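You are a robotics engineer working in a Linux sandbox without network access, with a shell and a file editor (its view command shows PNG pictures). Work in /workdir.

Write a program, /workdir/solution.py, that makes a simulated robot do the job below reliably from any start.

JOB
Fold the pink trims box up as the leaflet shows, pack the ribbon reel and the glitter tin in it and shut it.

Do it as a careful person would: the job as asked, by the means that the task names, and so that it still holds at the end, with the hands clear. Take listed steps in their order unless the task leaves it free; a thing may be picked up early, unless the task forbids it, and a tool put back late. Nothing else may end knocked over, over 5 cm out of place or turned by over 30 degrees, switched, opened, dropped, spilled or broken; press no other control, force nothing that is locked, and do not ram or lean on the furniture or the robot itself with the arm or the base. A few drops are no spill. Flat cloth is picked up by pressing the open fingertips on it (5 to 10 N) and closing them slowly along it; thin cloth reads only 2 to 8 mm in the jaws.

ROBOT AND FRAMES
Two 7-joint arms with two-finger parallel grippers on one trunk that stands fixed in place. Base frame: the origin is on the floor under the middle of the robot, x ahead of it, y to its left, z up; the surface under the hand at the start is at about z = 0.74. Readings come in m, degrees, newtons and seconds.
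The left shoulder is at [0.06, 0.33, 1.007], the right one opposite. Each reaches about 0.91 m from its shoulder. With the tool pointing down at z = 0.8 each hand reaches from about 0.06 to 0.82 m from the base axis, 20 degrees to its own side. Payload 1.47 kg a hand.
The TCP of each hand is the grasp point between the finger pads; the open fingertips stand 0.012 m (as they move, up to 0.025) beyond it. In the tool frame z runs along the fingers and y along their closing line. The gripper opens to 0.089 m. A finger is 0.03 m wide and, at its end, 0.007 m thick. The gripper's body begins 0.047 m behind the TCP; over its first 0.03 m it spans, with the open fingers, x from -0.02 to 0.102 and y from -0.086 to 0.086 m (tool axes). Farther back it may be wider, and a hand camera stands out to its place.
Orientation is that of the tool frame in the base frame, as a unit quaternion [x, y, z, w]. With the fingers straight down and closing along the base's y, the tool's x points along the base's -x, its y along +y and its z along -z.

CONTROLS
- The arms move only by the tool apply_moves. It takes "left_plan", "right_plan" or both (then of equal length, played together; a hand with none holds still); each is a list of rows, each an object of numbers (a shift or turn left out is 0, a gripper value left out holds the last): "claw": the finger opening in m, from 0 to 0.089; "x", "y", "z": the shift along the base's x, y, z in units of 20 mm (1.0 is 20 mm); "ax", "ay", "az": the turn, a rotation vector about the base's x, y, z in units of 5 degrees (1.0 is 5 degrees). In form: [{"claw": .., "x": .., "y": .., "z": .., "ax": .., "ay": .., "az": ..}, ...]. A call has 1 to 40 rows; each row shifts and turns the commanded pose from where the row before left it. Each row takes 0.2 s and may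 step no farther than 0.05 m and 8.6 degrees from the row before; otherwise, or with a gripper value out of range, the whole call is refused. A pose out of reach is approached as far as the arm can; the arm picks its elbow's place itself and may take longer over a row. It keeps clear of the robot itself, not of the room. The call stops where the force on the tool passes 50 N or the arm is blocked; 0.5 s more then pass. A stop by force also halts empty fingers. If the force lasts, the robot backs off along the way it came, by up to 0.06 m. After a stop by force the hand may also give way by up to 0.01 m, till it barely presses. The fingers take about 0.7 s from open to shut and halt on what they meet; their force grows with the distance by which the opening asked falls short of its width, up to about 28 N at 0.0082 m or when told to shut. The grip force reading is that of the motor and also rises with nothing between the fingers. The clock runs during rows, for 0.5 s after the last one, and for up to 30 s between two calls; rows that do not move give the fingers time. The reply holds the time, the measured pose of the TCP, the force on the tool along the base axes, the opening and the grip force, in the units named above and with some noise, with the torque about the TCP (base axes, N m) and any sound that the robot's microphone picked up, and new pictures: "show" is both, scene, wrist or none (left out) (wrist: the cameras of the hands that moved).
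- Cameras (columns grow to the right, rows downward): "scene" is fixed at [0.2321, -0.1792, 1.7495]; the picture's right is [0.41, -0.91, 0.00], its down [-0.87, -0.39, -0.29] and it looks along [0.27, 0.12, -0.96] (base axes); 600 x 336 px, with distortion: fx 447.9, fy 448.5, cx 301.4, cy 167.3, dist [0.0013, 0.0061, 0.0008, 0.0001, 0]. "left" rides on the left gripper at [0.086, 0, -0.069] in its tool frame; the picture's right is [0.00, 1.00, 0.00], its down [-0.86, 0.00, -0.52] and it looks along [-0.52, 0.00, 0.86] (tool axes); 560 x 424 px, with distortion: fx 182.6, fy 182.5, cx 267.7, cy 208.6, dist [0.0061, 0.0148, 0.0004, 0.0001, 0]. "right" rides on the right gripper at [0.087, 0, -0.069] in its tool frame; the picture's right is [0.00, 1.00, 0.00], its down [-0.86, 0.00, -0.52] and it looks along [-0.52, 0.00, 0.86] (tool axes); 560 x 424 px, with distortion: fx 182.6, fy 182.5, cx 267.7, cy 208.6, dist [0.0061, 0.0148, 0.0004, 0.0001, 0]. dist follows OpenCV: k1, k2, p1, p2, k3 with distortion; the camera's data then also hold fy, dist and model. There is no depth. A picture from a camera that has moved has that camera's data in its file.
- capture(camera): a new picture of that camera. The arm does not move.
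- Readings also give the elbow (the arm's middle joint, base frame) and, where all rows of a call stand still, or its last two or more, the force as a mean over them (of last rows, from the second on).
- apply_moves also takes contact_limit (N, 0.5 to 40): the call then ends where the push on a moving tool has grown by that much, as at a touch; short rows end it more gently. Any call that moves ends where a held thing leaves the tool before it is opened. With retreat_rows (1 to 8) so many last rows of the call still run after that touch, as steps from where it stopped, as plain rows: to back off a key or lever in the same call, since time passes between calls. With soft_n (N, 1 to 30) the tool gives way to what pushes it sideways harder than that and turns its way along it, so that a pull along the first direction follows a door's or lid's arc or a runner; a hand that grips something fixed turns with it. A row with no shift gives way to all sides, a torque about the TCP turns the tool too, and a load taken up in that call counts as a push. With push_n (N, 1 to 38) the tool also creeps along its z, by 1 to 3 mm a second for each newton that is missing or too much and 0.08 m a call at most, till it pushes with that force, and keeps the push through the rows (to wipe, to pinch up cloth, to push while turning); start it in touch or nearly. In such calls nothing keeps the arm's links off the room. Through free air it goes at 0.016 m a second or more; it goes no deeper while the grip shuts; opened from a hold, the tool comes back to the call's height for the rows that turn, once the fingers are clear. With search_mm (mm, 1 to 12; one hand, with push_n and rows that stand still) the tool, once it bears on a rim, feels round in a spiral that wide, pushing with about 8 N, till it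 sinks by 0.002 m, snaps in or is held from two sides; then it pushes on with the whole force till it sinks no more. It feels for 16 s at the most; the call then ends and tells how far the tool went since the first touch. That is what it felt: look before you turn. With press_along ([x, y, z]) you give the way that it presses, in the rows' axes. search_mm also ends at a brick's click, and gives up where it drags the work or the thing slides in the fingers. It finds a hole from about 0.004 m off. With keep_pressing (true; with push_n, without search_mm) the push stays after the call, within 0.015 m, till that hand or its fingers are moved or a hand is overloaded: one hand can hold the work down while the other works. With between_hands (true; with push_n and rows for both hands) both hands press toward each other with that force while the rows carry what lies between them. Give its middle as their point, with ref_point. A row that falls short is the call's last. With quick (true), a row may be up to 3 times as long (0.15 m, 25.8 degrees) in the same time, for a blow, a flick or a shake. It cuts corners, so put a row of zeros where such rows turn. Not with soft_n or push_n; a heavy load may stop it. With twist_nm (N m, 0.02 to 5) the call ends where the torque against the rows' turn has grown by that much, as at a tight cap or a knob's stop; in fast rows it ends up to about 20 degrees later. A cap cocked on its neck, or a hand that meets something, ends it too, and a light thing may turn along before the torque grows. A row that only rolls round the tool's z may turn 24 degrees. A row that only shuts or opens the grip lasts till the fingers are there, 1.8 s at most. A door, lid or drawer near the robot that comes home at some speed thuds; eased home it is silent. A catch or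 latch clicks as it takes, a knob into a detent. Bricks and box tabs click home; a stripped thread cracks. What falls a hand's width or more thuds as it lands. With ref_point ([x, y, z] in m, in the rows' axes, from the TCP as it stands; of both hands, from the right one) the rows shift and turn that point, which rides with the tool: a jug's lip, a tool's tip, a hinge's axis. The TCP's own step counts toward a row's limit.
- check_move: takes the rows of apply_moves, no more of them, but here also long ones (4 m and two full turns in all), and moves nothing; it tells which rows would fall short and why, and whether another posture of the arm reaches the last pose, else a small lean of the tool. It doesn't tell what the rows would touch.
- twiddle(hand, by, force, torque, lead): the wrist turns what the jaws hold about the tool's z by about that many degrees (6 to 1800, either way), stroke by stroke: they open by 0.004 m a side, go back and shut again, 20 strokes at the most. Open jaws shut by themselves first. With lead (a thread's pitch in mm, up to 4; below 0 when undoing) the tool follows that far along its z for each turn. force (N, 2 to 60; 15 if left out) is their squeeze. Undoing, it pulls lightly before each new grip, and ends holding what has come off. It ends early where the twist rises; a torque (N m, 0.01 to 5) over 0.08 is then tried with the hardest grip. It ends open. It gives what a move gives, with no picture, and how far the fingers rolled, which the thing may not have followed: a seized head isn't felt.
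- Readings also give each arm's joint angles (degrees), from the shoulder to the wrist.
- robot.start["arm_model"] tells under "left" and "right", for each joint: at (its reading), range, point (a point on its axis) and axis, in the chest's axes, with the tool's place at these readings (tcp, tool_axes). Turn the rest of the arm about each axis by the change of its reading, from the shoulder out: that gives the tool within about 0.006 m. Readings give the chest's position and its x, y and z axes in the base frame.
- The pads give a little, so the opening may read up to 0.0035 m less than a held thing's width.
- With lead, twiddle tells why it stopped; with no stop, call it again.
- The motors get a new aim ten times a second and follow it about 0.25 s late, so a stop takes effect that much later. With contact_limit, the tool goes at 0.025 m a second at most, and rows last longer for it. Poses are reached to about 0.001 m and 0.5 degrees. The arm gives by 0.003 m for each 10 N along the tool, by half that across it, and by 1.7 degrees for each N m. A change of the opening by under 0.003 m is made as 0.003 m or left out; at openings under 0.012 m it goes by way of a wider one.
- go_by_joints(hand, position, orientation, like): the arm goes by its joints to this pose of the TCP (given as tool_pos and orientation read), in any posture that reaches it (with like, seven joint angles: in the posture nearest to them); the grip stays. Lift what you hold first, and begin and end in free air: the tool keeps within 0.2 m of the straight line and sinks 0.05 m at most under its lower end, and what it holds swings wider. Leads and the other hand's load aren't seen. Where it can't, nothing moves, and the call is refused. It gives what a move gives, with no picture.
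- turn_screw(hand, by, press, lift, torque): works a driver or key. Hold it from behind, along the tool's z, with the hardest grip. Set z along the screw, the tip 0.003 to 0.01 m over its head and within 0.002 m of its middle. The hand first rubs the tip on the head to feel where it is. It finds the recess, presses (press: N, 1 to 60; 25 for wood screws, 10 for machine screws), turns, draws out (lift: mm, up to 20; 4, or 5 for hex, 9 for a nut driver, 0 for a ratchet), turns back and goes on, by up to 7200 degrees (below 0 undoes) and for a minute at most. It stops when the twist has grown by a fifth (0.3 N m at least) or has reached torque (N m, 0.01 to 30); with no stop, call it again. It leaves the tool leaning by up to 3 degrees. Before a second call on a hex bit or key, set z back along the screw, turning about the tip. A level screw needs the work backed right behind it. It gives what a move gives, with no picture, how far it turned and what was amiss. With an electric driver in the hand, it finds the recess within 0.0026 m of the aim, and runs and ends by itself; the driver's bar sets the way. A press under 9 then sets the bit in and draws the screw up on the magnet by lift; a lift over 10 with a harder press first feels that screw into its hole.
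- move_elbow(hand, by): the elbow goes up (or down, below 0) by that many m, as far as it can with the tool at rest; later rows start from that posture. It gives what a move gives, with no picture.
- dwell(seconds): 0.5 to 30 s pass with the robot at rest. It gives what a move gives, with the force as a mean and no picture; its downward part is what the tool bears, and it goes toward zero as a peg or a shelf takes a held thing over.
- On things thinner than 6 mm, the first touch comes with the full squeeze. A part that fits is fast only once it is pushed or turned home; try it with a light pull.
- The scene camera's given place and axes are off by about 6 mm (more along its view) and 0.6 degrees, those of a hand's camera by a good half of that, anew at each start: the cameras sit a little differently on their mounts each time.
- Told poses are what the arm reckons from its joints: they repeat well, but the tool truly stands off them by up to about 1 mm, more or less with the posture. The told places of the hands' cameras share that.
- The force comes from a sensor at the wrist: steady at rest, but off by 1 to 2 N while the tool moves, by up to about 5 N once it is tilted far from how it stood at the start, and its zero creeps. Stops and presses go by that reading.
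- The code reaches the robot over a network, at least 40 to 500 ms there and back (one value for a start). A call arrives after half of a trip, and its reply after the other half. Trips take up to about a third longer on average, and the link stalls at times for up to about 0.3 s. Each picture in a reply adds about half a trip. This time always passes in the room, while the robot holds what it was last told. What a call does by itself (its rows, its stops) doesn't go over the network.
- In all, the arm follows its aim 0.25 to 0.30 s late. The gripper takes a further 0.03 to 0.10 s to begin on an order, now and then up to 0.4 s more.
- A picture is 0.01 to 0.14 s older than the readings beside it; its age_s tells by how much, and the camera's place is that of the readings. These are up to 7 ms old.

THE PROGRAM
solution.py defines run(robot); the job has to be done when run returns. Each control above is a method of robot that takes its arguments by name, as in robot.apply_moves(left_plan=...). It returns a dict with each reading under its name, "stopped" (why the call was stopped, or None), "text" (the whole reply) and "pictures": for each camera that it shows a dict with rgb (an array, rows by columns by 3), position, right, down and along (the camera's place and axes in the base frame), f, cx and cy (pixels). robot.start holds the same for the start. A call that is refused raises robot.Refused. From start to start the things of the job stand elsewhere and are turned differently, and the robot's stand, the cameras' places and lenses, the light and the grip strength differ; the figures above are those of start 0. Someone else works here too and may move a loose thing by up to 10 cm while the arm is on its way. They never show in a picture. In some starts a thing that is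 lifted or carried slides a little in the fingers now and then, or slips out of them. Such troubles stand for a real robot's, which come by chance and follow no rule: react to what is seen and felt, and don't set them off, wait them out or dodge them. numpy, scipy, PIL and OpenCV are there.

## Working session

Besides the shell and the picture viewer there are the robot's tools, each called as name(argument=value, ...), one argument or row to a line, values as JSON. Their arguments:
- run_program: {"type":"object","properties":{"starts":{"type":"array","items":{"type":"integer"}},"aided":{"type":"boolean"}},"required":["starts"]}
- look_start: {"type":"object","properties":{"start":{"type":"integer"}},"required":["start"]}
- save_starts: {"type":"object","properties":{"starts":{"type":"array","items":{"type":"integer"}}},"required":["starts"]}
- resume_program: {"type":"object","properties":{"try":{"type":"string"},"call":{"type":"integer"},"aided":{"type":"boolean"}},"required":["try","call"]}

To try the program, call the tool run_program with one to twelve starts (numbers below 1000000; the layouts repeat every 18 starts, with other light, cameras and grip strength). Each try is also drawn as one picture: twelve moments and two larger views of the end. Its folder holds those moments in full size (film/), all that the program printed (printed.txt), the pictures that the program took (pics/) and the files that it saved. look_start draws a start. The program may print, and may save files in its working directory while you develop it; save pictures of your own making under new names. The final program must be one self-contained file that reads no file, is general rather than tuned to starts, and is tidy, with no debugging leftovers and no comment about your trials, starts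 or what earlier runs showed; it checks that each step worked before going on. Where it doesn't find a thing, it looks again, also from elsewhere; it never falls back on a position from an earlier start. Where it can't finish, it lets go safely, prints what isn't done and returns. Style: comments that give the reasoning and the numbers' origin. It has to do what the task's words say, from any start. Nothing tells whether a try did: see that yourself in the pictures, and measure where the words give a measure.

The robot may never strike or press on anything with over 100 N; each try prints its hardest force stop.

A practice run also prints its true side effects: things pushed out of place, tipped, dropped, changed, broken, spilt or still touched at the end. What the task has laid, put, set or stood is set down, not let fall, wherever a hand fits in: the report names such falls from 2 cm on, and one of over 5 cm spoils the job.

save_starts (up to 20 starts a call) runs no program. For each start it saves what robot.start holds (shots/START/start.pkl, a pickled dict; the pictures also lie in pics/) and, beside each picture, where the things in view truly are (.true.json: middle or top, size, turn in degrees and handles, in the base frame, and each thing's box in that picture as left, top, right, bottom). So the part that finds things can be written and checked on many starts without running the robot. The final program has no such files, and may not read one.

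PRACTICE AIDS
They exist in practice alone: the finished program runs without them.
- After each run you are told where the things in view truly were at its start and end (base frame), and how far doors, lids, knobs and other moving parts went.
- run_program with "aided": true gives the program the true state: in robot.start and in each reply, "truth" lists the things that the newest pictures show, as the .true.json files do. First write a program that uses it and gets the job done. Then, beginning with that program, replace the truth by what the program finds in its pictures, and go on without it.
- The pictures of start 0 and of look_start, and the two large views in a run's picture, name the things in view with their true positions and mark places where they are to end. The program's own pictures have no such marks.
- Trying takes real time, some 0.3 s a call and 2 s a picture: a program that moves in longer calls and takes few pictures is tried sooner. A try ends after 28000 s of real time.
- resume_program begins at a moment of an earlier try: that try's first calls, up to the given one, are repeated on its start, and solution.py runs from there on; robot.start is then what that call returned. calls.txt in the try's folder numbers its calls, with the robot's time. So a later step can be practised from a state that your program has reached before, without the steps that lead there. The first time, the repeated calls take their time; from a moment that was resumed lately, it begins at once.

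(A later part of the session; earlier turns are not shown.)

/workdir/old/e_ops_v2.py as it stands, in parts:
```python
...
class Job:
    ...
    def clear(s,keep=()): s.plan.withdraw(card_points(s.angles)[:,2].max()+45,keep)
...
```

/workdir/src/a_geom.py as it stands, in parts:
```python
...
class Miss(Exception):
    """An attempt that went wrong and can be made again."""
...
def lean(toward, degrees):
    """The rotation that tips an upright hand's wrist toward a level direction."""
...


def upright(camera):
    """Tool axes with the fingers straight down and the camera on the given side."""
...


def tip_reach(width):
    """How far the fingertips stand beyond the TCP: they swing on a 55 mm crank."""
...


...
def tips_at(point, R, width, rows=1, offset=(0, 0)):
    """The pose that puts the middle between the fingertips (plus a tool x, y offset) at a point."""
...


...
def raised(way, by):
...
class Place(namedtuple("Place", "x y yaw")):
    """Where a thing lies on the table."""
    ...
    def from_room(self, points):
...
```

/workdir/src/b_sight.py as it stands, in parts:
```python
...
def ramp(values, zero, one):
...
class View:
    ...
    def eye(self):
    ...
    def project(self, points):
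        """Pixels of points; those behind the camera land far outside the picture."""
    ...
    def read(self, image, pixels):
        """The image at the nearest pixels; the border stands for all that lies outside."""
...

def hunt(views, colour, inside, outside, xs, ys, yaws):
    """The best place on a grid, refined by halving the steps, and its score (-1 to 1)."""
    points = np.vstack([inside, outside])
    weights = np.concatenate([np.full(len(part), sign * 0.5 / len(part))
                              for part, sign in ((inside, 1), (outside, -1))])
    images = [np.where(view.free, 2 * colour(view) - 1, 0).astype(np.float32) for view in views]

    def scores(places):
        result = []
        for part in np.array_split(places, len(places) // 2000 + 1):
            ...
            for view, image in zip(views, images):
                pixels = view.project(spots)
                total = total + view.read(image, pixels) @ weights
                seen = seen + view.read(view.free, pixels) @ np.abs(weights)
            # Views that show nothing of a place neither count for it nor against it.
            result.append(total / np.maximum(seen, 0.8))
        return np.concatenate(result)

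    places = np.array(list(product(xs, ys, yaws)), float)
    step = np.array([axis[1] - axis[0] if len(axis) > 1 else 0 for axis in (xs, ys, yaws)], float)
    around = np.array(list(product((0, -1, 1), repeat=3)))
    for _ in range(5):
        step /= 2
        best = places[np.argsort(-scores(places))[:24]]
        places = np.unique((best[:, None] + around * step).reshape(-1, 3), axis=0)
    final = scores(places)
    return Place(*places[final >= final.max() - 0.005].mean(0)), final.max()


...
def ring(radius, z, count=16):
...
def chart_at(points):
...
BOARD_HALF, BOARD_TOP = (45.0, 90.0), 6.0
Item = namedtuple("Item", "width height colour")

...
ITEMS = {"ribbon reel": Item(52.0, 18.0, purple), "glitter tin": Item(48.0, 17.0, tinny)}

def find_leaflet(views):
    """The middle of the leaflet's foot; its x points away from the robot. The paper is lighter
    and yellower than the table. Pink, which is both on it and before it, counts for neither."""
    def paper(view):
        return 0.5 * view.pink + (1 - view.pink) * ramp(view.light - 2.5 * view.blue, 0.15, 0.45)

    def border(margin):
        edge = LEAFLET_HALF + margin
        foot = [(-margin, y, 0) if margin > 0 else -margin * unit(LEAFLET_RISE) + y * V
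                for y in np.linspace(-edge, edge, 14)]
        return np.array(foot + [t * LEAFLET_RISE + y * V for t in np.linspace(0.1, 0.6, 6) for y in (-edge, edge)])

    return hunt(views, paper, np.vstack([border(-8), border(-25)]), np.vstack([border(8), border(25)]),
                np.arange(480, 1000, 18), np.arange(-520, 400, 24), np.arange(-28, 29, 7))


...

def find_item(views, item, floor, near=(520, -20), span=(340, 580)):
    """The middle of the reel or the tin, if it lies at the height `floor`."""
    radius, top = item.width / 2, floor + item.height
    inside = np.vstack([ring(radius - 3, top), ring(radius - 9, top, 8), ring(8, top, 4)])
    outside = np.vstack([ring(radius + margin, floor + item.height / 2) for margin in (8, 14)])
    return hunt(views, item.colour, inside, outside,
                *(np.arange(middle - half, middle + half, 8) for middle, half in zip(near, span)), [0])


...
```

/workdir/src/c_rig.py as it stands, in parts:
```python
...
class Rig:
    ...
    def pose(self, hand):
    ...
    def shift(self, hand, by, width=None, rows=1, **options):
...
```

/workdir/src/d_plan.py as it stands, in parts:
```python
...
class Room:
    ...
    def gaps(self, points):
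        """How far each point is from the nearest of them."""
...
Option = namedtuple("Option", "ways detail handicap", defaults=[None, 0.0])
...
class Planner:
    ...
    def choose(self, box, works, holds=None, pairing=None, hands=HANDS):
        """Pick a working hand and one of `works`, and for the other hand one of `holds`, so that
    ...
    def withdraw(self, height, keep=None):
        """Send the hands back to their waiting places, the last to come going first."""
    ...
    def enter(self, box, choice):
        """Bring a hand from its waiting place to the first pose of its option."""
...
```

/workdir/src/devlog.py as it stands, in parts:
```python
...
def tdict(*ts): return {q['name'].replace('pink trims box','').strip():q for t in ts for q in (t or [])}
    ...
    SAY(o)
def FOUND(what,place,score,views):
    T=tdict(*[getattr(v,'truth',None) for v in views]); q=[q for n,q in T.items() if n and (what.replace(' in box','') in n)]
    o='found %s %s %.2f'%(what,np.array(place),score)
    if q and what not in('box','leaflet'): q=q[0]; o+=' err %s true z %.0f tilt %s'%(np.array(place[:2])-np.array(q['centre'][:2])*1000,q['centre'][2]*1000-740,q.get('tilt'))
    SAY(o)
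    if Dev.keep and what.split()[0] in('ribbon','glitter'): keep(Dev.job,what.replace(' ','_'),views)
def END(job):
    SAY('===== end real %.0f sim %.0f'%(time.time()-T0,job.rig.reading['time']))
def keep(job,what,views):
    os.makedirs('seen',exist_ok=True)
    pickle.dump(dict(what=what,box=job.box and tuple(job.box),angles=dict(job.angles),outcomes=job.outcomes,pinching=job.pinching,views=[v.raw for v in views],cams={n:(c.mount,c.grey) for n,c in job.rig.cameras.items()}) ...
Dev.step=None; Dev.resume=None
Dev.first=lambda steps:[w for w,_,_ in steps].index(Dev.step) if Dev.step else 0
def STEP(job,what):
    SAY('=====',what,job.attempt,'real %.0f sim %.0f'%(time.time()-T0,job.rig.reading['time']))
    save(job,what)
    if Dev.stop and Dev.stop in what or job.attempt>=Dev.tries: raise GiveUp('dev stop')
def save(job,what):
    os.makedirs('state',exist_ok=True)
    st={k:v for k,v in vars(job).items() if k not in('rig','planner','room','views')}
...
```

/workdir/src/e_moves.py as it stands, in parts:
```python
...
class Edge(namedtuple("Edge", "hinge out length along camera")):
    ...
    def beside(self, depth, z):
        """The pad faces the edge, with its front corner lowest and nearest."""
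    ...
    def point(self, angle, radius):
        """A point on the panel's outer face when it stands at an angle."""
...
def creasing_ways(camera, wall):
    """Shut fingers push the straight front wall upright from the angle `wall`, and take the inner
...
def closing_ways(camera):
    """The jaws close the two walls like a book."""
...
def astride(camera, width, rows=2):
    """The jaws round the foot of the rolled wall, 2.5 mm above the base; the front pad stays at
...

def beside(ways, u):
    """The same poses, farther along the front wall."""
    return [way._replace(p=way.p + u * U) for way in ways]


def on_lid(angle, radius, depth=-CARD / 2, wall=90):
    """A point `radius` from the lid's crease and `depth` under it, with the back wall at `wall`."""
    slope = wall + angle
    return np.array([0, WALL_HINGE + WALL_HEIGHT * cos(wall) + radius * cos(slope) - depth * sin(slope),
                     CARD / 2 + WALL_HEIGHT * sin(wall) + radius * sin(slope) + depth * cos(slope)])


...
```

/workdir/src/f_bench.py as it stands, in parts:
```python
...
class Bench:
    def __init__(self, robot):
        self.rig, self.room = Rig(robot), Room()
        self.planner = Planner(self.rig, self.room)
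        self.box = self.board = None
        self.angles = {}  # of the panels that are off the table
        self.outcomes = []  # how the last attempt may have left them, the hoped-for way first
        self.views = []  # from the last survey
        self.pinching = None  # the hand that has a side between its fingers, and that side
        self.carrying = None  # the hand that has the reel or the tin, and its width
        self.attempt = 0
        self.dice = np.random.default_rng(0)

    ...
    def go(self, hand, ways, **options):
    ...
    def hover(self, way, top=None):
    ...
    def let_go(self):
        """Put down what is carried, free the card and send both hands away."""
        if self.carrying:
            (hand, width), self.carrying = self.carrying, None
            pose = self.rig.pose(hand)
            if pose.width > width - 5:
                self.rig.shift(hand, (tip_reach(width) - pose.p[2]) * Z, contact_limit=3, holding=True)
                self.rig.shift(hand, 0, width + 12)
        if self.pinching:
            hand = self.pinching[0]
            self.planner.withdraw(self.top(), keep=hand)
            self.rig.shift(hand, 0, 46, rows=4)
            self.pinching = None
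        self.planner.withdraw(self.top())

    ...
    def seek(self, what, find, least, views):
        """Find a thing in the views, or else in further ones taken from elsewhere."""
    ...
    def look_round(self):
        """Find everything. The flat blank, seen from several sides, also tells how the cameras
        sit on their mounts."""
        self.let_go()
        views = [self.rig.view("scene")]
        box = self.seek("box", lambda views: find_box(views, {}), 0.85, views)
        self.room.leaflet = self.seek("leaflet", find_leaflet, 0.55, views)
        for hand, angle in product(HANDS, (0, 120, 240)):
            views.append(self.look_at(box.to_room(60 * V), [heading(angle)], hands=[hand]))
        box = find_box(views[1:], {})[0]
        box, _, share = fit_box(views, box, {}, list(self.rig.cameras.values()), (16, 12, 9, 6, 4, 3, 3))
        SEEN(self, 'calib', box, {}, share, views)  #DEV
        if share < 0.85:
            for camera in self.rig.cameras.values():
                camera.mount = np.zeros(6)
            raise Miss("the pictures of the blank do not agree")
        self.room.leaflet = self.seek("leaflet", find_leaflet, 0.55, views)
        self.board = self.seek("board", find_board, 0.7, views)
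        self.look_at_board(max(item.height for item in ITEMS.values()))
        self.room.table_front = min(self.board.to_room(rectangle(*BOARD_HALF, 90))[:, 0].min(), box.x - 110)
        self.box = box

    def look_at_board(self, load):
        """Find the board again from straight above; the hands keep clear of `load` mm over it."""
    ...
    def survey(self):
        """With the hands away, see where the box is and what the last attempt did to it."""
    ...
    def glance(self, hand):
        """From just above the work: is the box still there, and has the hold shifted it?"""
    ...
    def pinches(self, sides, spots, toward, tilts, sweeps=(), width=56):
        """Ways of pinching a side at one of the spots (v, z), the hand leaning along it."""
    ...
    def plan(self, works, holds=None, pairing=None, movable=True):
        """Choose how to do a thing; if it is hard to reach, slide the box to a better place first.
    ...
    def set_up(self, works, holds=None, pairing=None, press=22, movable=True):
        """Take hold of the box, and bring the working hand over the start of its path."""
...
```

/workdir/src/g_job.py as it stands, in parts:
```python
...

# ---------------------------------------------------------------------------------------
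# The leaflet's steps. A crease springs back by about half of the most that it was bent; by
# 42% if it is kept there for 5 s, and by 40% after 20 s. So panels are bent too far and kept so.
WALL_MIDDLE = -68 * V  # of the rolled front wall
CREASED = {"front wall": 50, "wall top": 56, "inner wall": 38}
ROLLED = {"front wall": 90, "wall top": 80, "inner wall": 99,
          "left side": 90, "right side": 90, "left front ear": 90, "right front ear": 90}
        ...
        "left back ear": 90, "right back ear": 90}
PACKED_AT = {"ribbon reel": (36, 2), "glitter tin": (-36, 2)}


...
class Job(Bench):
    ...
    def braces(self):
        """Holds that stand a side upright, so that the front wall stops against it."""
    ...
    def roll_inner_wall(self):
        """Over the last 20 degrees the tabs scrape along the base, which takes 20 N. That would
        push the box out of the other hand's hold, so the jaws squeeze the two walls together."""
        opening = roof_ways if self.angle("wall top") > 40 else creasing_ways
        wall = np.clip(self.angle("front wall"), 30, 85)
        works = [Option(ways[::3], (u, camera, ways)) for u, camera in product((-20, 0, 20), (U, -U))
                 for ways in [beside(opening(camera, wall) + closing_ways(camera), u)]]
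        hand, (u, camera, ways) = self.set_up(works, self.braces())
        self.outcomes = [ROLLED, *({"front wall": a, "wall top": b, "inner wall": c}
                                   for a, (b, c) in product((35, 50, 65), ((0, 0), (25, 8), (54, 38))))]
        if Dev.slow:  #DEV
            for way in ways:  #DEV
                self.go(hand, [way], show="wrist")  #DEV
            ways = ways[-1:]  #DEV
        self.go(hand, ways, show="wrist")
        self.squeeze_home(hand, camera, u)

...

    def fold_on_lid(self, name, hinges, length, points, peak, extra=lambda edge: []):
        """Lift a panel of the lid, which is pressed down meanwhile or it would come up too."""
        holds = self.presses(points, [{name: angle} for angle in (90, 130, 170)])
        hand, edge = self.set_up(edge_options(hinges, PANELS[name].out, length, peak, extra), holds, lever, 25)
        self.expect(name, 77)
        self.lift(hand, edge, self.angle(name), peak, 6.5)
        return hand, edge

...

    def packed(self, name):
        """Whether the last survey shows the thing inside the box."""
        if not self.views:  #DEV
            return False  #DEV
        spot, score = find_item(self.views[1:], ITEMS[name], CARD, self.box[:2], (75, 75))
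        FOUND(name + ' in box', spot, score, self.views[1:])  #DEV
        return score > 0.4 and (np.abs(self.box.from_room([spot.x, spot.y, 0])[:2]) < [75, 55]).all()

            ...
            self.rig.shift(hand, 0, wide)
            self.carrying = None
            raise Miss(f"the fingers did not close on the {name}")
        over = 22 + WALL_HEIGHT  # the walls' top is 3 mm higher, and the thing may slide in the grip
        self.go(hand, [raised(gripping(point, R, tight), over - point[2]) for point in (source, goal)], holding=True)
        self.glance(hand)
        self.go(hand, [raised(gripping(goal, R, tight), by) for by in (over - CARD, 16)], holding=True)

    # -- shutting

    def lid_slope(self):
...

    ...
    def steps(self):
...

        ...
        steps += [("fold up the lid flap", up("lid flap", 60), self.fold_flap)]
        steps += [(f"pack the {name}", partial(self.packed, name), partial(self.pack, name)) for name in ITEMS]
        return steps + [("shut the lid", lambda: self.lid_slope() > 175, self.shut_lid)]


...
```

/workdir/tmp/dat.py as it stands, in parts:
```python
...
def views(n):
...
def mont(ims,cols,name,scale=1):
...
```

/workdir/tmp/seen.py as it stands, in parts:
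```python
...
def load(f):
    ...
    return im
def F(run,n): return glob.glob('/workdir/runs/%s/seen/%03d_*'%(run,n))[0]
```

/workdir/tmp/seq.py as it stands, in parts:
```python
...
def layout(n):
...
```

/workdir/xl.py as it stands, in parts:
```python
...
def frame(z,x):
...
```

```bash
cd /workdir; cat tmp/seq.py; cat tmp/dat.py
```

```text
# offline: plan every step in turn on a layout, with drags
import sys; sys.path.insert(0,'/workdir/src')
import g_job; from g_job import *
import time,glob,json,f_bench
Dev.file=open('/dev/null','w'); Dev.keep=False
FOOT=[716,790,721,782,811,734,834,697,629,881,750,770,618,650,772,700,810,610]
class Stop(Exception): pass
def layout(n):
    T={}
    for f in glob.glob('/workdir/shots/%d/pics/*.true.json'%n):
        for q in json.load(open(f))['things']: T[q['name']]=q
    P=lambda q:Place(q['centre'][0]*1000,q['centre'][1]*1000,q['yaw'])
    class RB:
        Refused=Exception; start=pickle.load(open('/workdir/shots/%d/start.pkl'%n,'rb'))
    j=Job(RB()); j.box=P(T['pink trims box']); j.board=P(T['ribbon board']); j.room.blocks['board']=j.board,BOARD_HALF,24
    j.room.leaflet=Place(FOOT[n],j.box.y,0); j.room.table_front=min(j.board.to_room(rectangle(*BOARD_HALF,90))[:,0].min(),j.box.x-110)
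    return j
out=[]
def PL(job,plan):
    out.append('%.0f'%plan.spare); raise Stop
f_bench.PLANNED=PL
def drag(self,route):
    try: odrag(self,route)
    except Stop: out[-1]='[drag %s->%d,%d,%d]'%(out[-1],*route[-1])
    self.box=route[-1]
odrag=Bench.drag; Bench.drag=drag
for n in eval(sys.argv[1]):
    j=layout(n); t=time.time(); out.clear(); s=int(-np.sign(cos(j.box.yaw))); out.append('%d: %d,%d,%d'%(n,*j.box))
    ops=[('s1',lambda:j.fold_side(s),{named(s)+' side':77}),('s2',lambda:j.fold_side(-s),{named(-s)+' side':77})]
    ops+=[('e',partial(j.fold_ear,a,e),{'%s %s ear'%(named(a),w):85}) for a in(1,-1) for e,w in((-1,'front'),(1,'back'))]
    ops+=[('wall',j.raise_front_wall,{'front wall':42}),('roll',j.roll_wall,ROLLED),('seat',j.seat_tabs,{}),('wR',partial(j.fold_wing,1),{'right lid wing':95}),('wL',partial(j.fold_wing,-1),{'left lid wing':95}),('flap',j.fold_flap,{'lid flap':77}),('lid',j.shut_lid,{})]
    for name,f,st in ops:
        out.append(name)
        try: f()
        except Stop: pass
        j.angles.update(st)
    print(' '.join(out),'t%.0f'%(time.time()-t),flush=True)
import pickle,cv2,numpy as np,glob
def views(n):
    f=glob.glob('/workdir/runs/05[34]_start%d/data.pkl'%n)[0]
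    d=pickle.load(open(f,'rb'))
    for v in d['views']:
        v['pic']['rgb']=cv2.imdecode(v['pic']['png'],1)
    return d
def mont(ims,cols,name,scale=1):
    h=max(i.shape[0] for i in ims); w=max(i.shape[1] for i in ims)
    rows=-(-len(ims)//cols); M=np.zeros((rows*h,cols*w,3),np.uint8)
    for k,i in enumerate(ims):
        if i.ndim==2: i=np.dstack([i]*3)
        M[k//cols*h:k//cols*h+i.shape[0],k%cols*w:k%cols*w+i.shape[1]]=i
    if scale!=1: M=cv2.resize(M,None,fx=scale,fy=scale,interpolation=cv2.INTER_AREA if scale<1 else cv2.INTER_CUBIC)
    cv2.imwrite(name,M[...,::-1])
import sys; sys.path.insert(0,'/workdir/src'); sys.path.insert(0,'/workdir')
from a_geom import *
LAY=[0,1,2,3,4,5,6,7,8,9,12,14]
PIV={'':(0,0),'left side':(-91.5,0),'right side':(91.5,0),'back wall':(0,71.5),'front wall':(0,-71.5),'inside':(0,2),'lid':(0,124.8),'lid flap':(0,257.8),'wall top':(0,-124.3),'inner wall':(0,-131.5)}
def tdict(*ts):
    return {q['name'].replace('pink trims box','').strip():q for t in ts for q in (t or [])}
def tplace(T):
    A=[];B=[]
    for n,p in PIV.items():
        if n in T:
            q=T[n]; c=q.get('pivot') or q.get('centre') or q.get('top')
            if abs(p[1])>100 and c[2]>0.743: continue
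            A.append(p); B.append(np.array(c[:2])*1000)
    if len(A)<3:
        q=T.get(''); return q and Place(q['centre'][0]*1000,q['centre'][1]*1000,q['yaw'])
    A=np.array(A)@[1,1j]; B=np.array(B)@[1,1j]
    th=np.angle(((B-B.mean())*(A-A.mean()).conj()).sum()); o=B.mean()-np.exp(1j*th)*A.mean()
    return Place(o.real,o.imag,np.degrees(th))
def qplace(q): return Place(q['centre'][0]*1000,q['centre'][1]*1000,q['yaw'])
from b_sight import *
np.set_printoptions(precision=1,suppress=True,linewidth=200)
def allballs(arms,joints,widths=None):
    return np.vstack([np.column_stack([arms[h].balls(np.array(joints[h]),OPEN if widths is None else widths[h])[0],ARM_RADII]) for h in HANDS])
def mkviews(n):
    d=views(n); arms={h:Arm(d['start'],h) for h in HANDS}; cams={}; VS=[]
    for v in d['views']:
        c=cams.setdefault(v['cam'],None) or Camera(v['cam'],v['pic']); cams[v['cam']]=c
        w=View(c,v['pic'],allballs(arms,v['joints'])); w.name=v['cam']; w.rgb=v['pic']['rgb']; VS.append(w)
    return VS,cams,tdict(*[v['truth'] for v in d['views']])
def show(ch,w,lo=0,hi=1):
    im=np.dstack([(ramp(ch,lo,hi)*255).astype(np.uint8)]*3); im[~w.free]=im[~w.free]//2+np.uint8([0,0,100]); return im
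```

```bash
cd /workdir/tmp; sed -i 's/j.roll_wall/j.roll_inner_wall/' seq.py; cat > rollmap.py <<'EOF'
import sys; sys.argv=['','[]']+sys.argv[1:]
exec(open('seq.py').read())
j=layout(9); j.room.leaflet=Place(900,-100,0); del j.room.blocks['board']
j.angles={'left side':77,'right side':77,'left front ear':80,'right front ear':80,'left back ear':88,'right back ear':88,'front wall':35}
def works(us,leans,back=22):
    W=[]
    for u,camera,l in product(us,(U,-U),leans):
        ways=beside(creasing_ways(camera,35)+closing_ways(camera),u)
        if l:
            T=lean(U,l); ways=[tips_at(w.p+w.R[:,2]*tip_reach(w.width),T@w.R,w.width) for w in ways]
        W.append(Option([j.hover(ways[0]),*ways[::3]],(u,camera[0],l)))
    return W
def table(W,H,title):
    print(title)
    for yaw in (140,160,180,200,220,0):
        o=[]
        for x,y in [(400,-250),(400,-100),(400,50),(500,-250),(500,-100),(500,50),(600,-250),(600,-100)]:
            p=j.planner.choose(Place(x,y,yaw),W,H); o.append('%3.0f'%p.spare+(p.work.hand[0] if p.work else ' '))
        print('  %4d'%yaw,' '.join(o),flush=True)
if __name__=='__main__':
    B=j.braces()
    table(works((-20,0,20),(0,)),None,'alone')
    table(works((-20,0,20),(0,)),B,'now')
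    table(works((-35,0,35),(0,)),B,'u35')
    B2=j.pinches((1,-1),[(0,26),(18,26),(30,32)],V,(20,32,44,55),[{"front wall":90}]); print(len(B),len(B2))
    table(works((-35,0,35),(0,)),B2,'u35 b2')
    table(works((-35,0,35),(0,-12,12)),B,'u35 lean')
EOF
time python rollmap.py
```

```text
alone
   140  35l  35l  35l  31r  35l  35l   0    0 
   160  28r  35l  35l  35r  35l  35l   7r  28l
   180  31r  33r  35l  35r  35l  35l  35r   0 
   200  30r  35r  21l  35r  35r  33l  35r  35r
   220  28r  35r  35r  35r  35r   7l  35r  35r
     0  29r  33r  35l  35r  35r  35r  35r  35r
now
   140  10l  19l   0l   0   11l  20l   0    0 
   160  13l  21l  12l   0   33l  25l   0   28l
   180   0   28l  32l   0   35l  35l   0    0 
   200   0    7l  21l   0   32l  33l   0    0 
   220   0    2l   0    0    9l   7l   0    0 
     0  29r  26r  28r  35r  35r  35r  35r  35r
u35
   140  32l  17l   2l  11l  30l  17l   0    0 
   160  28l  31l  29l   0   33l  34l   0   30l
   180   0   28l  32l   0   35l  35l   0   14l
   200   0    9l  22l   0   32l  35l   0    0 
   220   0    6r   0    0   12l   8l   0    0 
     0  35r  26r  28r  35r  35r  35r  35r  35r
24 36
u35 b2
   140  35l  17l   7l  11l  32l  15l   0    0 
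   160  28l  35l  31l   0   33l  35l   0   33l
   180   0   28l  32l   0   35l  35l   0   14l
   200   0    9l  22l   0   32l  34l   0    0 
   220   0    6r   0    0   12l   8l   0    0 
     0  35r  26r  28r  33r  35r  35r  35r  35r
u35 lean
   140  33l  17l   7l  34l  28l  17l   0   35l
   160  35l  31l  29l  26l  33l  27l   0   35l
   180  17l  28l  32l   0   35l  35l   0   35l
   200   0   29l  35l   0   28l  35l   0    9l
   220   0    8l  17l   0   22l  34l   0    0 
     0  35r  26r  28r  35r  35r  35r  35r  35r
real	0m27.725s
user	0m46.273s
sys	0m2.592s
```

```bash
cd /workdir; python - <<'EOF'
p='src/e_moves.py'; s=open(p).read()
old=s[s.index('def beside(ways, u):'):s.index('def on_lid(')]
new='''def aside(ways, u, tilt):
    """The same poses farther along the front wall, leaning along it about a corner of the tips."""
    return [tips_at(way.p + tip_reach(way.width) * way.R[:, 2] + [u, 0, 15 * abs(sin(tilt))],
                    lean(U, tilt) @ way.R, way.width, way.rows) for way in ways]


'''
s=s.replace(old,new); open(p,'w').write(s)

p='src/g_job.py'; s=open(p).read()
old=s[s.index('        works = [Option(ways[::3], (u, camera, ways))'):s.index('    def fold_on_lid(')]
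new='''        works = [Option(ways[::3], (ways, camera, slant), 0.3 * abs(slant[1]) + 0.05 * abs(slant[0]))
                 for camera, slant in product((U, -U), product((-35, 0, 35), (-12, 0, 12)))
                 for ways in [aside(opening(camera, wall) + closing_ways(camera), *slant)]]
        hand, (ways, camera, slant) = self.set_up(works, self.braces())
        self.outcomes = [ROLLED, *({"front wall": a, "wall top": b, "inner wall": c}
                                   for a, (b, c) in product((35, 50, 65), ((0, 0), (25, 8), (54, 38))))]
        if Dev.slow:  #DEV
            for way in ways:  #DEV
                self.go(hand, [way], show="wrist")  #DEV
            ways = ways[-1:]  #DEV
        self.go(hand, ways, show="wrist")
        self.squeeze_home(hand, camera, slant)

    def squeeze_home(self, hand, camera, slant=(0, 0)):
        """Squeeze the walls together, afresh if friction stalls them. Then go up and press on
        the wall's top; the tabs click home at about 8 N."""
        for _ in range(4):
            self.go(hand, aside([astride(camera, 27), astride(camera, 0, 4)], *slant))
            self.rig.shift(hand, 0, 0, rows=6, show="wrist")
            if self.rig.pose(hand).width < 3 * CARD + 4:
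                break
            self.go(hand, aside([astride(camera, 35, 4)], *slant))
        else:
            raise Miss("the inner wall did not come home")
        *over, down = aside([tips_at(WALL_MIDDLE + z * Z, upright(camera), width, 3)
                             for z, width in ((8, 30), (80, 30), (80, 0), (64, 0), (42, 0))], *slant)
        self.go(hand, over)
        self.go(hand, [down], contact_limit=14, show="wrist")

    def seat_tabs(self):
        """Only for tabs that did not click when the wall was rolled over."""
        def over(camera):
            return tips_at(WALL_MIDDLE + 10 * Z, upright(camera), 44)

        hand, camera = self.set_up([Option([over(camera)], camera) for camera in (U, -U)])
        self.outcomes = [ROLLED, CREASED]
        if self.go(hand, [over(camera)], contact_limit=5):
            raise Miss("the fingers met the wall on their way down")
        self.squeeze_home(hand, camera)

'''
s=s.replace(old,new)
open(p,'w').write(s)
EOF
cd tmp; (python seq.py "range(0,9)" > s1.txt &  python seq.py "range(9,18)" > s2.txt; wait); cat s1.txt s2.txt; python items.py 058_start5
```

```text
0: 537,-191,168 s1 33 s2 35 e 35 e 34 e 31 e 23 wall 35 roll 35 seat 35 wR [drag 35->489,-60,180] 31 wL 35 flap 35 lid 35 t21
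1: 593,-159,144 s1 35 s2 35 e 26 e 35 e [drag 35->592,-135,180] 35 e 35 wall 35 roll 29 seat 35 wR [drag 35->592,-15,180] 31 wL [drag 35->592,-15,160] 35 flap 35 lid [drag 35->592,-15,180] 35 t31
2: 459,-156,169 s1 31 s2 35 e 28 e 35 e 35 e 35 wall 26 roll 31 seat 35 wR [drag 35->459,-60,180] 35 wL 35 flap 33 lid 35 t20
3: 529,-85,-147 s1 35 s2 35 e 35 e 27 e 35 e 35 wall 35 roll 23 seat 35 wR 35 wL [drag 35->529,30,-180] 35 flap 35 lid 35 t22
4: 578,-284,177 s1 27 s2 [drag 35->535,-255,180] 35 e 35 e 34 e 30 e 32 wall 30 roll [drag 35->535,-180,180] 27 seat 35 wR [drag 35->535,-150,200] 29 wL [drag 35->535,-150,180] 34 flap 34 lid [drag 35->535,-240,180] 35 t23
5: 460,-197,-34 s1 33 s2 35 e [drag 35->460,-120,40] 29 e 35 e 27 e 35 wall 31 roll 20 seat 35 wR [drag 35->460,-210,0] 35 wL 35 flap [drag 35->460,-105,-40] 35 lid 25 t46
6: 525,-113,-157 s1 35 s2 [drag 35->525,-75,-200] 35 e 34 e 35 e 35 e 35 wall 35 roll 32 seat 35 wR 35 wL 35 flap 34 lid 35 t33
7: 526,-184,-178 s1 35 s2 24 e 35 e 31 e 35 e 35 wall 35 roll 24 seat 35 wR [drag 35->464,-105,-200] 35 wL 35 flap [drag 35->464,-90,-180] 35 lid [drag 35->464,-135,-180] 29 t31
8: 345,-152,174 s1 35 s2 35 e [drag 35->450,30,140] 30 e 28 e 35 e 35 wall 26 roll [drag 35->405,-30,180] 31 seat 35 wR 35 wL 35 flap 28 lid 24 t25
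9: 664,-196,168 s1 35 s2 [drag 35->519,-240,180] 35 e 35 e 33 e 35 e 35 wall 35 roll [drag 35->519,-150,180] 34 seat 35 wR [drag 35->519,-105,200] 32 wL [drag 35->519,-120,180] 35 flap 35 lid [drag 35->519,-165,180] 22 t27
10: 507,-191,-161 s1 35 s2 35 e 35 e 34 e 35 e 35 wall 34 roll [drag 35->483,-105,-180] 35 seat 35 wR [drag 35->483,-105,-200] 35 wL 35 flap [drag 35->483,-75,-180] 35 lid [drag 35->483,-120,-180] 28 t29
11: 605,-119,-169 s1 35 s2 [drag 35->556,-90,-220] 35 e 35 e 35 e 25 e [drag 35->556,-120,-180] 35 wall 27 roll 35 seat 35 wR [drag 35->556,-15,-180] 30 wL 28 flap 35 lid [drag 35->556,0,-160] 29 t32
12: 426,-142,175 s1 31 s2 35 e 28 e 35 e 35 e 35 wall [drag 35->426,-150,180] 35 roll 27 seat 35 wR [drag 35->426,-30,180] 35 wL 35 flap 35 lid 35 t24
13: 448,-210,174 s1 35 s2 35 e 27 e 35 e 35 e 35 wall 34 roll 28 seat 35 wR [drag 35->448,-60,180] 34 wL 35 flap 35 lid 35 t23
14: 480,-197,-141 s1 35 s2 35 e 35 e 35 e 35 e 35 wall 35 roll [drag 35->480,-45,-180] 34 seat 35 wR 35 wL 35 flap 35 lid 34 t22
15: 506,-178,147 s1 35 s2 35 e 33 e 32 e 26 e [drag 35->506,-135,180] 35 wall 35 roll 26 seat 35 wR [drag 35->506,-15,180] 35 wL 35 flap 35 lid [drag 35->506,-60,180] 35 t26
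16: 576,-258,-178 s1 33 s2 [drag 35->576,-255,-200] 27 e 35 e 35 e [drag 35->576,-255,-160] 35 e 35 wall 35 roll [drag 35->576,-150,-180] 27 seat 35 wR [drag 35->576,-165,-220] 35 wL [drag 35->576,-150,-200] 35 flap 32 lid [drag 35->576,-120,-180] 35 t30
17: 339,-89,174 s1 33 s2 35 e [drag 35->384,-90,180] 26 e 27 e 35 e 34 wall [drag 35->339,-90,180] 33 roll 22 seat 35 wR [drag 35->384,15,180] 35 wL 35 flap [drag 35->384,15,200] 35 lid 22 t39
058_start5 385_ribbon_reel_in_box eye 297 0.02 [  41.3 -444.5]
058_start5 388_ribbon_reel eye 256 0.83 [0.4 0. ]
058_start5 392_ribbon_reel eye 191 0.86 [0.2 0.8]
058_start5 406_ribbon_reel_in_box eye 297 0.21 [ 3. -1.]
058_start5 412_ribbon_reel eye 297 0.67 [-0.9 -2.8]
058_start5 416_ribbon_reel eye 192 0.78 [-6.1  2.9]
058_start5 429_ribbon_reel_in_box eye 297 0.23 [ 3.3 -1.6]
058_start5 435_ribbon_reel eye 296 0.67 [ 0.4 -3.5]
058_start5 439_ribbon_reel eye 191 0.79 [ 5.9 -3.8]
058_start5 453_ribbon_reel_in_box eye 296 0.21 [ 2.7 -1.1]
```

```bash
cd /workdir/tmp; cat > v5.py <<'EOF'
from seen import *
ims=[]
for r,n in [a.split(':') for a in sys.argv[1:]]:
    d=load([f for f in glob.glob('/workdir/runs/%s/seen/%03d_*'%(r,int(n))) if 'survey' not in f][0]); w=d['VS'][-1]
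    im=cv2.remap(w.rgb,*w.camera.maps,cv2.INTER_LINEAR); im[~w.free]=im[~w.free]//2+np.uint8([0,0,90])
    name=d['what'].replace('_in_box','').replace('_',' ')
    c=np.array(d['T'][name]['centre'])*1000-[0,0,740] if name in d['T'] else np.array([*d['box'][:2],0])
    x,y=w.project(c).astype(int); x=np.clip(x,60,500); y=np.clip(y,50,370)
    col=(ITEMS[name].colour(w)*255).astype(np.uint8)
    ims+=[im[y-50:y+50,x-60:x+60],col[y-50:y+50,x-60:x+60]]
mont(ims,4,'m.png',2.5)
EOF
python v5.py 058_start5:406 058_start5:412
```

```text
(no output)
```

View /workdir/tmp/m.png

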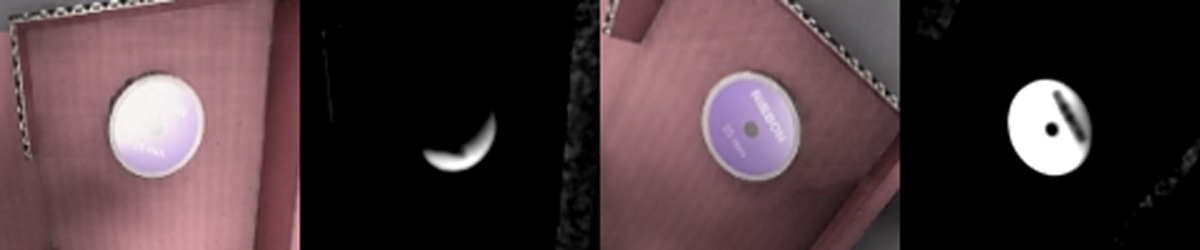

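```bash
cd /workdir; python - <<'EOF'
p='src/b_sight.py'; s=open(p).read()
old=s[s.index('Item = namedtuple("Item"'):s.index('def find_leaflet')]
new='''# The reel is 52 mm across and 18 high, the tin 48 and 17. Glare can turn either top white,
# so both are looked for as one kind of disc.
DISC_WIDTH, DISC_HEIGHT = 50.0, 18.0


'''
s=s.replace(old,new)
old=s[s.index('def find_item('):s.index('# ---------------------------------------------------------------------------------------\n# Measuring the box')]
new='''def disc_colour(view):
    """The reel's purple, the tin's gold rim (blue -0.55, where wood has -0.3), its cream label, or glare."""
    pale = np.maximum(ramp(view.blue, -0.03, -0.09), ramp(view.light, 0.2, 0.35)) * ramp(view.red, 0.15, 0.09)
    return np.maximum.reduce([ramp(view.blue, 0.06, 0.2), ramp(view.blue, -0.34, -0.46), pale])


def find_discs(view, floor, allowed):
    """The middles of up to two discs that lie at the height `floor`, at places that pass the
    test `allowed`. The bluer one, which is the reel, comes first."""
    top = np.vstack([ring(radius, floor + DISC_HEIGHT, count) for radius, count in ((21, 16), (15, 8), (8, 4))])
    around = np.vstack([ring(radius, floor + DISC_HEIGHT / 2) for radius in (33, 39)])
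    spots = []

    def free(points):
        return allowed(points) & (gaps(points[:, None], 0, spots) > DISC_WIDTH - 8)

    for _ in range(2):
        place, score = hunt([view], disc_colour, top, around, np.arange(180, 860, 8), np.arange(-600, 560, 8), [0], free)
        DISCLOG(place, score)  #DEV
        if score > 0.5:
            spots.append(np.array([place.x, place.y, 0]))
    return sorted(spots, key=lambda spot: -view.read(view.blue, view.project(top + spot)).mean())


'''
s=s.replace(old,new)
s=s.replace('''def hunt(views, colour, inside, outside, xs, ys, yaws):
    """The best place on a grid, refined by halving the steps, and its score (-1 to 1)."""''','''def hunt(views, colour, inside, outside, xs, ys, yaws, allowed=None):
    """The best place on a grid (of those that pass the test `allowed`), refined by halving
    the steps, and its score (-1 to 1)."""''')
s=s.replace('''    places = np.array(list(product(xs, ys, yaws)), float)
    step =''','''    places = np.array(list(product(xs, ys, yaws)), float)
    if allowed:
        places = places[allowed(places * [1, 1, 0])]
        if not len(places):
            return None, -1
    step =''')
s+='''DISCS=[]
def DISCLOG(place,score): DISCS.append((place,score))
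'''
open(p,'w').write(s)

p='src/f_bench.py'; s=open(p).read()
s=s.replace("self.look_at_board(max(item.height for item in ITEMS.values()))","self.look_at_board(DISC_HEIGHT)")
s=s.replace("self.carrying = None  # the hand that has the reel or the tin, and its width","self.carrying = None  # the hand that has the reel or the tin")
s=s.replace('''            (hand, width), self.carrying = self.carrying, None
            pose = self.rig.pose(hand)
            if pose.width > width - 5:
                self.rig.shift(hand, (tip_reach(width) - pose.p[2]) * Z, contact_limit=3, holding=True)
                self.rig.shift(hand, 0, width + 12)
''','''            hand, self.carrying = self.carrying, None
            pose = self.rig.pose(hand)
            if pose.width > DISC_WIDTH - 6:
                self.rig.shift(hand, (tip_reach(pose.width) - pose.p[2]) * Z, contact_limit=3, holding=True)
                self.rig.shift(hand, 0, pose.width + 12)
''')
open(p,'w').write(s)

p='src/g_job.py'; s=open(p).read()
old=s[s.index('    def packed(self, name):'):s.index('    # -- shutting')]
new='''    def in_box(self, points):
        return (np.abs(self.box.from_room(points)[:, :2]) < [SIDE_HINGE - 15, WALL_HINGE - 15]).all(1)

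    def packed(self):
        """Where the last survey shows things inside the box, in the box frame."""
        if not self.views:  #DEV
            self.survey()  #DEV
        spots = find_discs(self.views[-1], CARD, self.in_box)
        FOUND_DISCS('packed', spots, self.views[-1:])  #DEV
        return self.box.from_room(np.reshape(spots, (-1, 3)))

    def floor_at(self, spot):
        """The height of what a thing lies on at a spot."""
        if (np.abs(self.board.from_room(spot)[:2]) < np.add(BOARD_HALF, 20)).all():
            return BOARD_TOP
        return CARD if chart_at(self.box.from_room(spot)) else 0

    def pack(self, name):
        def unpacked(views):
            spots = find_discs(views[-1], BOARD_TOP, lambda points: ~self.in_box(points))
            FOUND_DISCS('loose', spots, views[-1:])  #DEV
            return spots and spots[0], len(spots)

        def gripping(point, R, width):
            """The fingertips come to 3 mm above the thing's foot as they close on it."""
            return tips_at(point + 3 * Z, R, DISC_WIDTH)._replace(width=width)

        # The goal is beside the middle, or farther out if the first thing lies in the way.
        goals = np.array([(u, 2, CARD) for u in (36, -36, 56, -56)])
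        goal = goals[np.minimum(gaps(goals[:, None], 0, self.packed()), DISC_WIDTH + 12).argmax()]
        spot = self.seek(name, unpacked, 1, [self.look_at_board(0)])
        floor = self.floor_at(spot)
        source = self.box.from_room(spot + floor * Z)
        wide, tight, loose = DISC_WIDTH + np.array([26, -11, 14])
        # In the box there is most room for fingers that close from front to back.
        work = self.plan([Option([gripping(source, R, wide), self.hover(gripping(goal, R, tight)), gripping(goal, R, loose)],
                                 R, 8 * abs(R[1, 0])) for R in map(upright, map(heading, range(0, 360, 45)))],
                         movable=False).work
        self.planner.withdraw(self.top())
        self.planner.enter(self.box, work)
        hand, R = work.hand, work.option.detail
        view = self.rig.view(hand)
        spots = find_discs(view, floor, lambda points: np.linalg.norm(points - spot, axis=1) < 20)
        FOUND_DISCS('close', spots, [view])  #DEV
        if not spots:
            raise Miss(f"the {name} is not where it was")
        source = self.box.from_room(spots[0] + floor * Z)
        self.go(hand, [raised(gripping(source, R, wide), 30)])
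        if self.go(hand, [gripping(source, R, wide)], contact_limit=5):
            raise Miss("the fingers met something on their way down")
        self.carrying = hand
        self.rig.shift(hand, 0, tight)
        if abs(self.rig.pose(hand).width - DISC_WIDTH) > 6:
            self.rig.shift(hand, 0, wide)
            self.carrying = None
            raise Miss(f"the fingers did not close on the {name}")
        over = 16 + WALL_HEIGHT  # the walls' top is 3 mm higher, and the thing may slide in the grip
        self.go(hand, [raised(gripping(point, R, tight), over - point[2]) for point in (source, goal)], holding=True)
        self.glance(hand)
        self.go(hand, [raised(gripping(goal, R, tight), by) for by in (over - CARD, 16)], holding=True)

'''
s=s.replace(old,new)
s=s.replace('''        steps += [(f"pack the {name}", partial(self.packed, name), partial(self.pack, name)) for name in ITEMS]
''','''        steps += [("pack the ribbon reel", lambda: len(self.packed()) > 0, partial(self.pack, "ribbon reel")),
                  ("pack the glitter tin", lambda: len(self.packed()) > 1, partial(self.pack, "glitter tin"))]
''')
s=s.replace('''PACKED_AT = {"ribbon reel": (36, 2), "glitter tin": (-36, 2)}\n''','')
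open(p,'w').write(s)

p='src/devlog.py'; s=open(p).read()
old=s[s.index('def FOUND('):s.index('def END(')]
new='''def FOUND(what,place,score,views):
    if what.split()[0] in('ribbon','glitter'): return
    T=tdict(*[getattr(v,'truth',None) for v in views]); q=[q for n,q in T.items() if n and what in n]
    o='found %s %s %.2f'%(what,np.array(place),score)
    if q and what not in('box','leaflet'): q=q[0]; o+=' err %s true z %.0f tilt %s'%(np.array(place[:2])-np.array(q['centre'][:2])*1000,q['centre'][2]*1000-740,q.get('tilt'))
    SAY(o)
def disc_text(spots,T):
    o=''
    for place,score in DISCS[-2:]:
        if place is None: continue
        near=[(np.linalg.norm(np.array(T[n]['centre'][:2])*1000-place[:2]),n) for n in('ribbon reel','glitter tin') if n in T]
        e,n=min(near) if near else (999,'? ?')
        o+=' %.2f:%s'%(score,'%s~%.1f'%(n.split()[1],e) if e<25 else 'NONE(%d,%d)'%place[:2])
    if len(spots)==2 and 'ribbon reel' in T and np.linalg.norm(np.array(T['ribbon reel']['centre'][:2])*1000-spots[0][:2])>25: o+=' ORDER'
    DISCS.clear(); return o
def FOUND_DISCS(what,spots,views):
    SAY('discs',what,len(spots),disc_text(spots,tdict(*[getattr(v,'truth',None) for v in views])))
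    if Dev.keep: keep(Dev.job,'discs_'+what,views)
'''
s=s.replace(old,new); open(p,'w').write(s)
EOF
cat > tmp/items.py <<'EOF'
from seen import *
import sys
for f in sorted(sum([glob.glob('/workdir/runs/%s/seen/*_%s*'%(r,k)) for r in sys.argv[1:] for k in('glitter','ribbon','discs')],[])):
    d=load(f); inbox='in_box' in d['what'] or 'packed' in d['what']; w=d['VS'][-1]
    ins=lambda p:(np.abs(d['box'].from_room(p)[:,:2])<[76,56]).all(1)
    t=time.time(); spots=find_discs(w,CARD if inbox else BOARD_TOP,ins if inbox else lambda p:~ins(p))
    print(f.split('/')[3],f.split('/')[-1][:-4],'eye %.0f'%w.eye()[2],len(spots),disc_text(spots,d['T']),'t%.1f'%(time.time()-t))
EOF
cd tmp; python items.py 056_start0 057_start0 058_start5
```

```text
056_start0 394_ribbon_reel_in_box eye 308 0  0.07:NONE(565,-32) 0.07:NONE(565,-32) t0.0
056_start0 397_ribbon_reel eye 268 2  0.87:reel~0.8 0.82:tin~4.1 t0.1
056_start0 401_ribbon_reel eye 203 2  0.86:reel~2.6 0.77:tin~1.4 t0.1
056_start0 415_glitter_tin_in_box eye 308 1  1.00:reel~0.5 0.06:NONE(564,-86) t0.0
056_start0 415_ribbon_reel_in_box eye 308 1  1.00:reel~0.5 0.06:NONE(564,-86) t0.0
056_start0 418_glitter_tin eye 268 1  0.85:tin~4.6 0.35:NONE(303,0) t0.1
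056_start0 422_glitter_tin eye 204 2  0.92:tin~3.9 0.57:NONE(387,341) ORDER t0.1
056_start0 427_glitter_tin_in_box eye 309 1  1.00:reel~0.5 0.06:NONE(565,-83) t0.0
056_start0 430_glitter_tin eye 267 1  0.83:tin~3.3 0.35:NONE(302,1) t0.1
056_start0 434_glitter_tin eye 195 1  0.92:tin~2.6 0.39:NONE(226,-140) t0.1
056_start0 438_glitter_tin_in_box eye 308 1  1.00:reel~0.5 0.07:NONE(564,-117) t0.0
057_start0 418_glitter_tin eye 268 1  0.74:tin~3.7 0.36:NONE(418,139) t0.1
057_start0 422_glitter_tin eye 204 2  0.86:tin~4.1 0.56:NONE(386,343) ORDER t0.1
057_start0 436_glitter_tin_in_box eye 308 2  1.00:reel~0.7 0.73:tin~3.9 t0.0
058_start5 385_ribbon_reel_in_box eye 297 0  0.03:NONE(453,-33) 0.03:NONE(453,-33) t0.0
058_start5 388_ribbon_reel eye 256 2  0.97:reel~1.4 0.82:tin~2.3 t0.1
058_start5 392_ribbon_reel eye 191 2  0.92:reel~2.6 0.79:tin~3.3 t0.1
058_start5 406_ribbon_reel_in_box eye 297 1  0.95:reel~3.5 0.04:NONE(435,-26) t0.0
058_start5 412_ribbon_reel eye 297 2  0.62:NONE(262,274) 0.55:tin~20.9 ORDER t0.1
058_start5 416_ribbon_reel eye 192 1  0.58:NONE(729,-252) 0.49:NONE(765,-269) t0.1
058_start5 429_ribbon_reel_in_box eye 297 1  0.98:reel~4.3 0.03:NONE(413,-147) t0.0
058_start5 435_ribbon_reel eye 296 2  0.61:NONE(263,272) 0.54:tin~23.2 ORDER t0.1
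058_start5 439_ribbon_reel eye 191 0  0.41:NONE(500,167) 0.41:NONE(500,167) t0.1
058_start5 453_ribbon_reel_in_box eye 296 1  0.94:reel~2.8 0.05:NONE(477,-206) t0.0
```

```bash
cd /workdir/tmp; cat > v5.py <<'EOF'
from seen import *
ims=[]
for r,n in [a.split(':') for a in sys.argv[1:]]:
    d=load([f for f in glob.glob('/workdir/runs/%s/seen/%03d_*'%(r,int(n))) if 'survey' not in f][0]); w=d['VS'][-1]
    im=cv2.remap(w.rgb,*w.camera.maps,cv2.INTER_LINEAR); im[~w.free]=im[~w.free]//2+np.uint8([0,0,90])
    find_discs(w,6,lambda p:p[:,0]>0)
    for p,s in DISCS[-2:]: cv2.polylines(im,[w.project(ring(33,20)+[p.x,p.y,0]).astype(np.int32)],True,(0,255,0))
    ims+=[im[:300],(disc_colour(w)*255).astype(np.uint8)[:300]]
mont(ims,2,'m.png',0.9)
EOF
python v5.py 056_start0:422 058_start5:412
```

```text
(no output)
```

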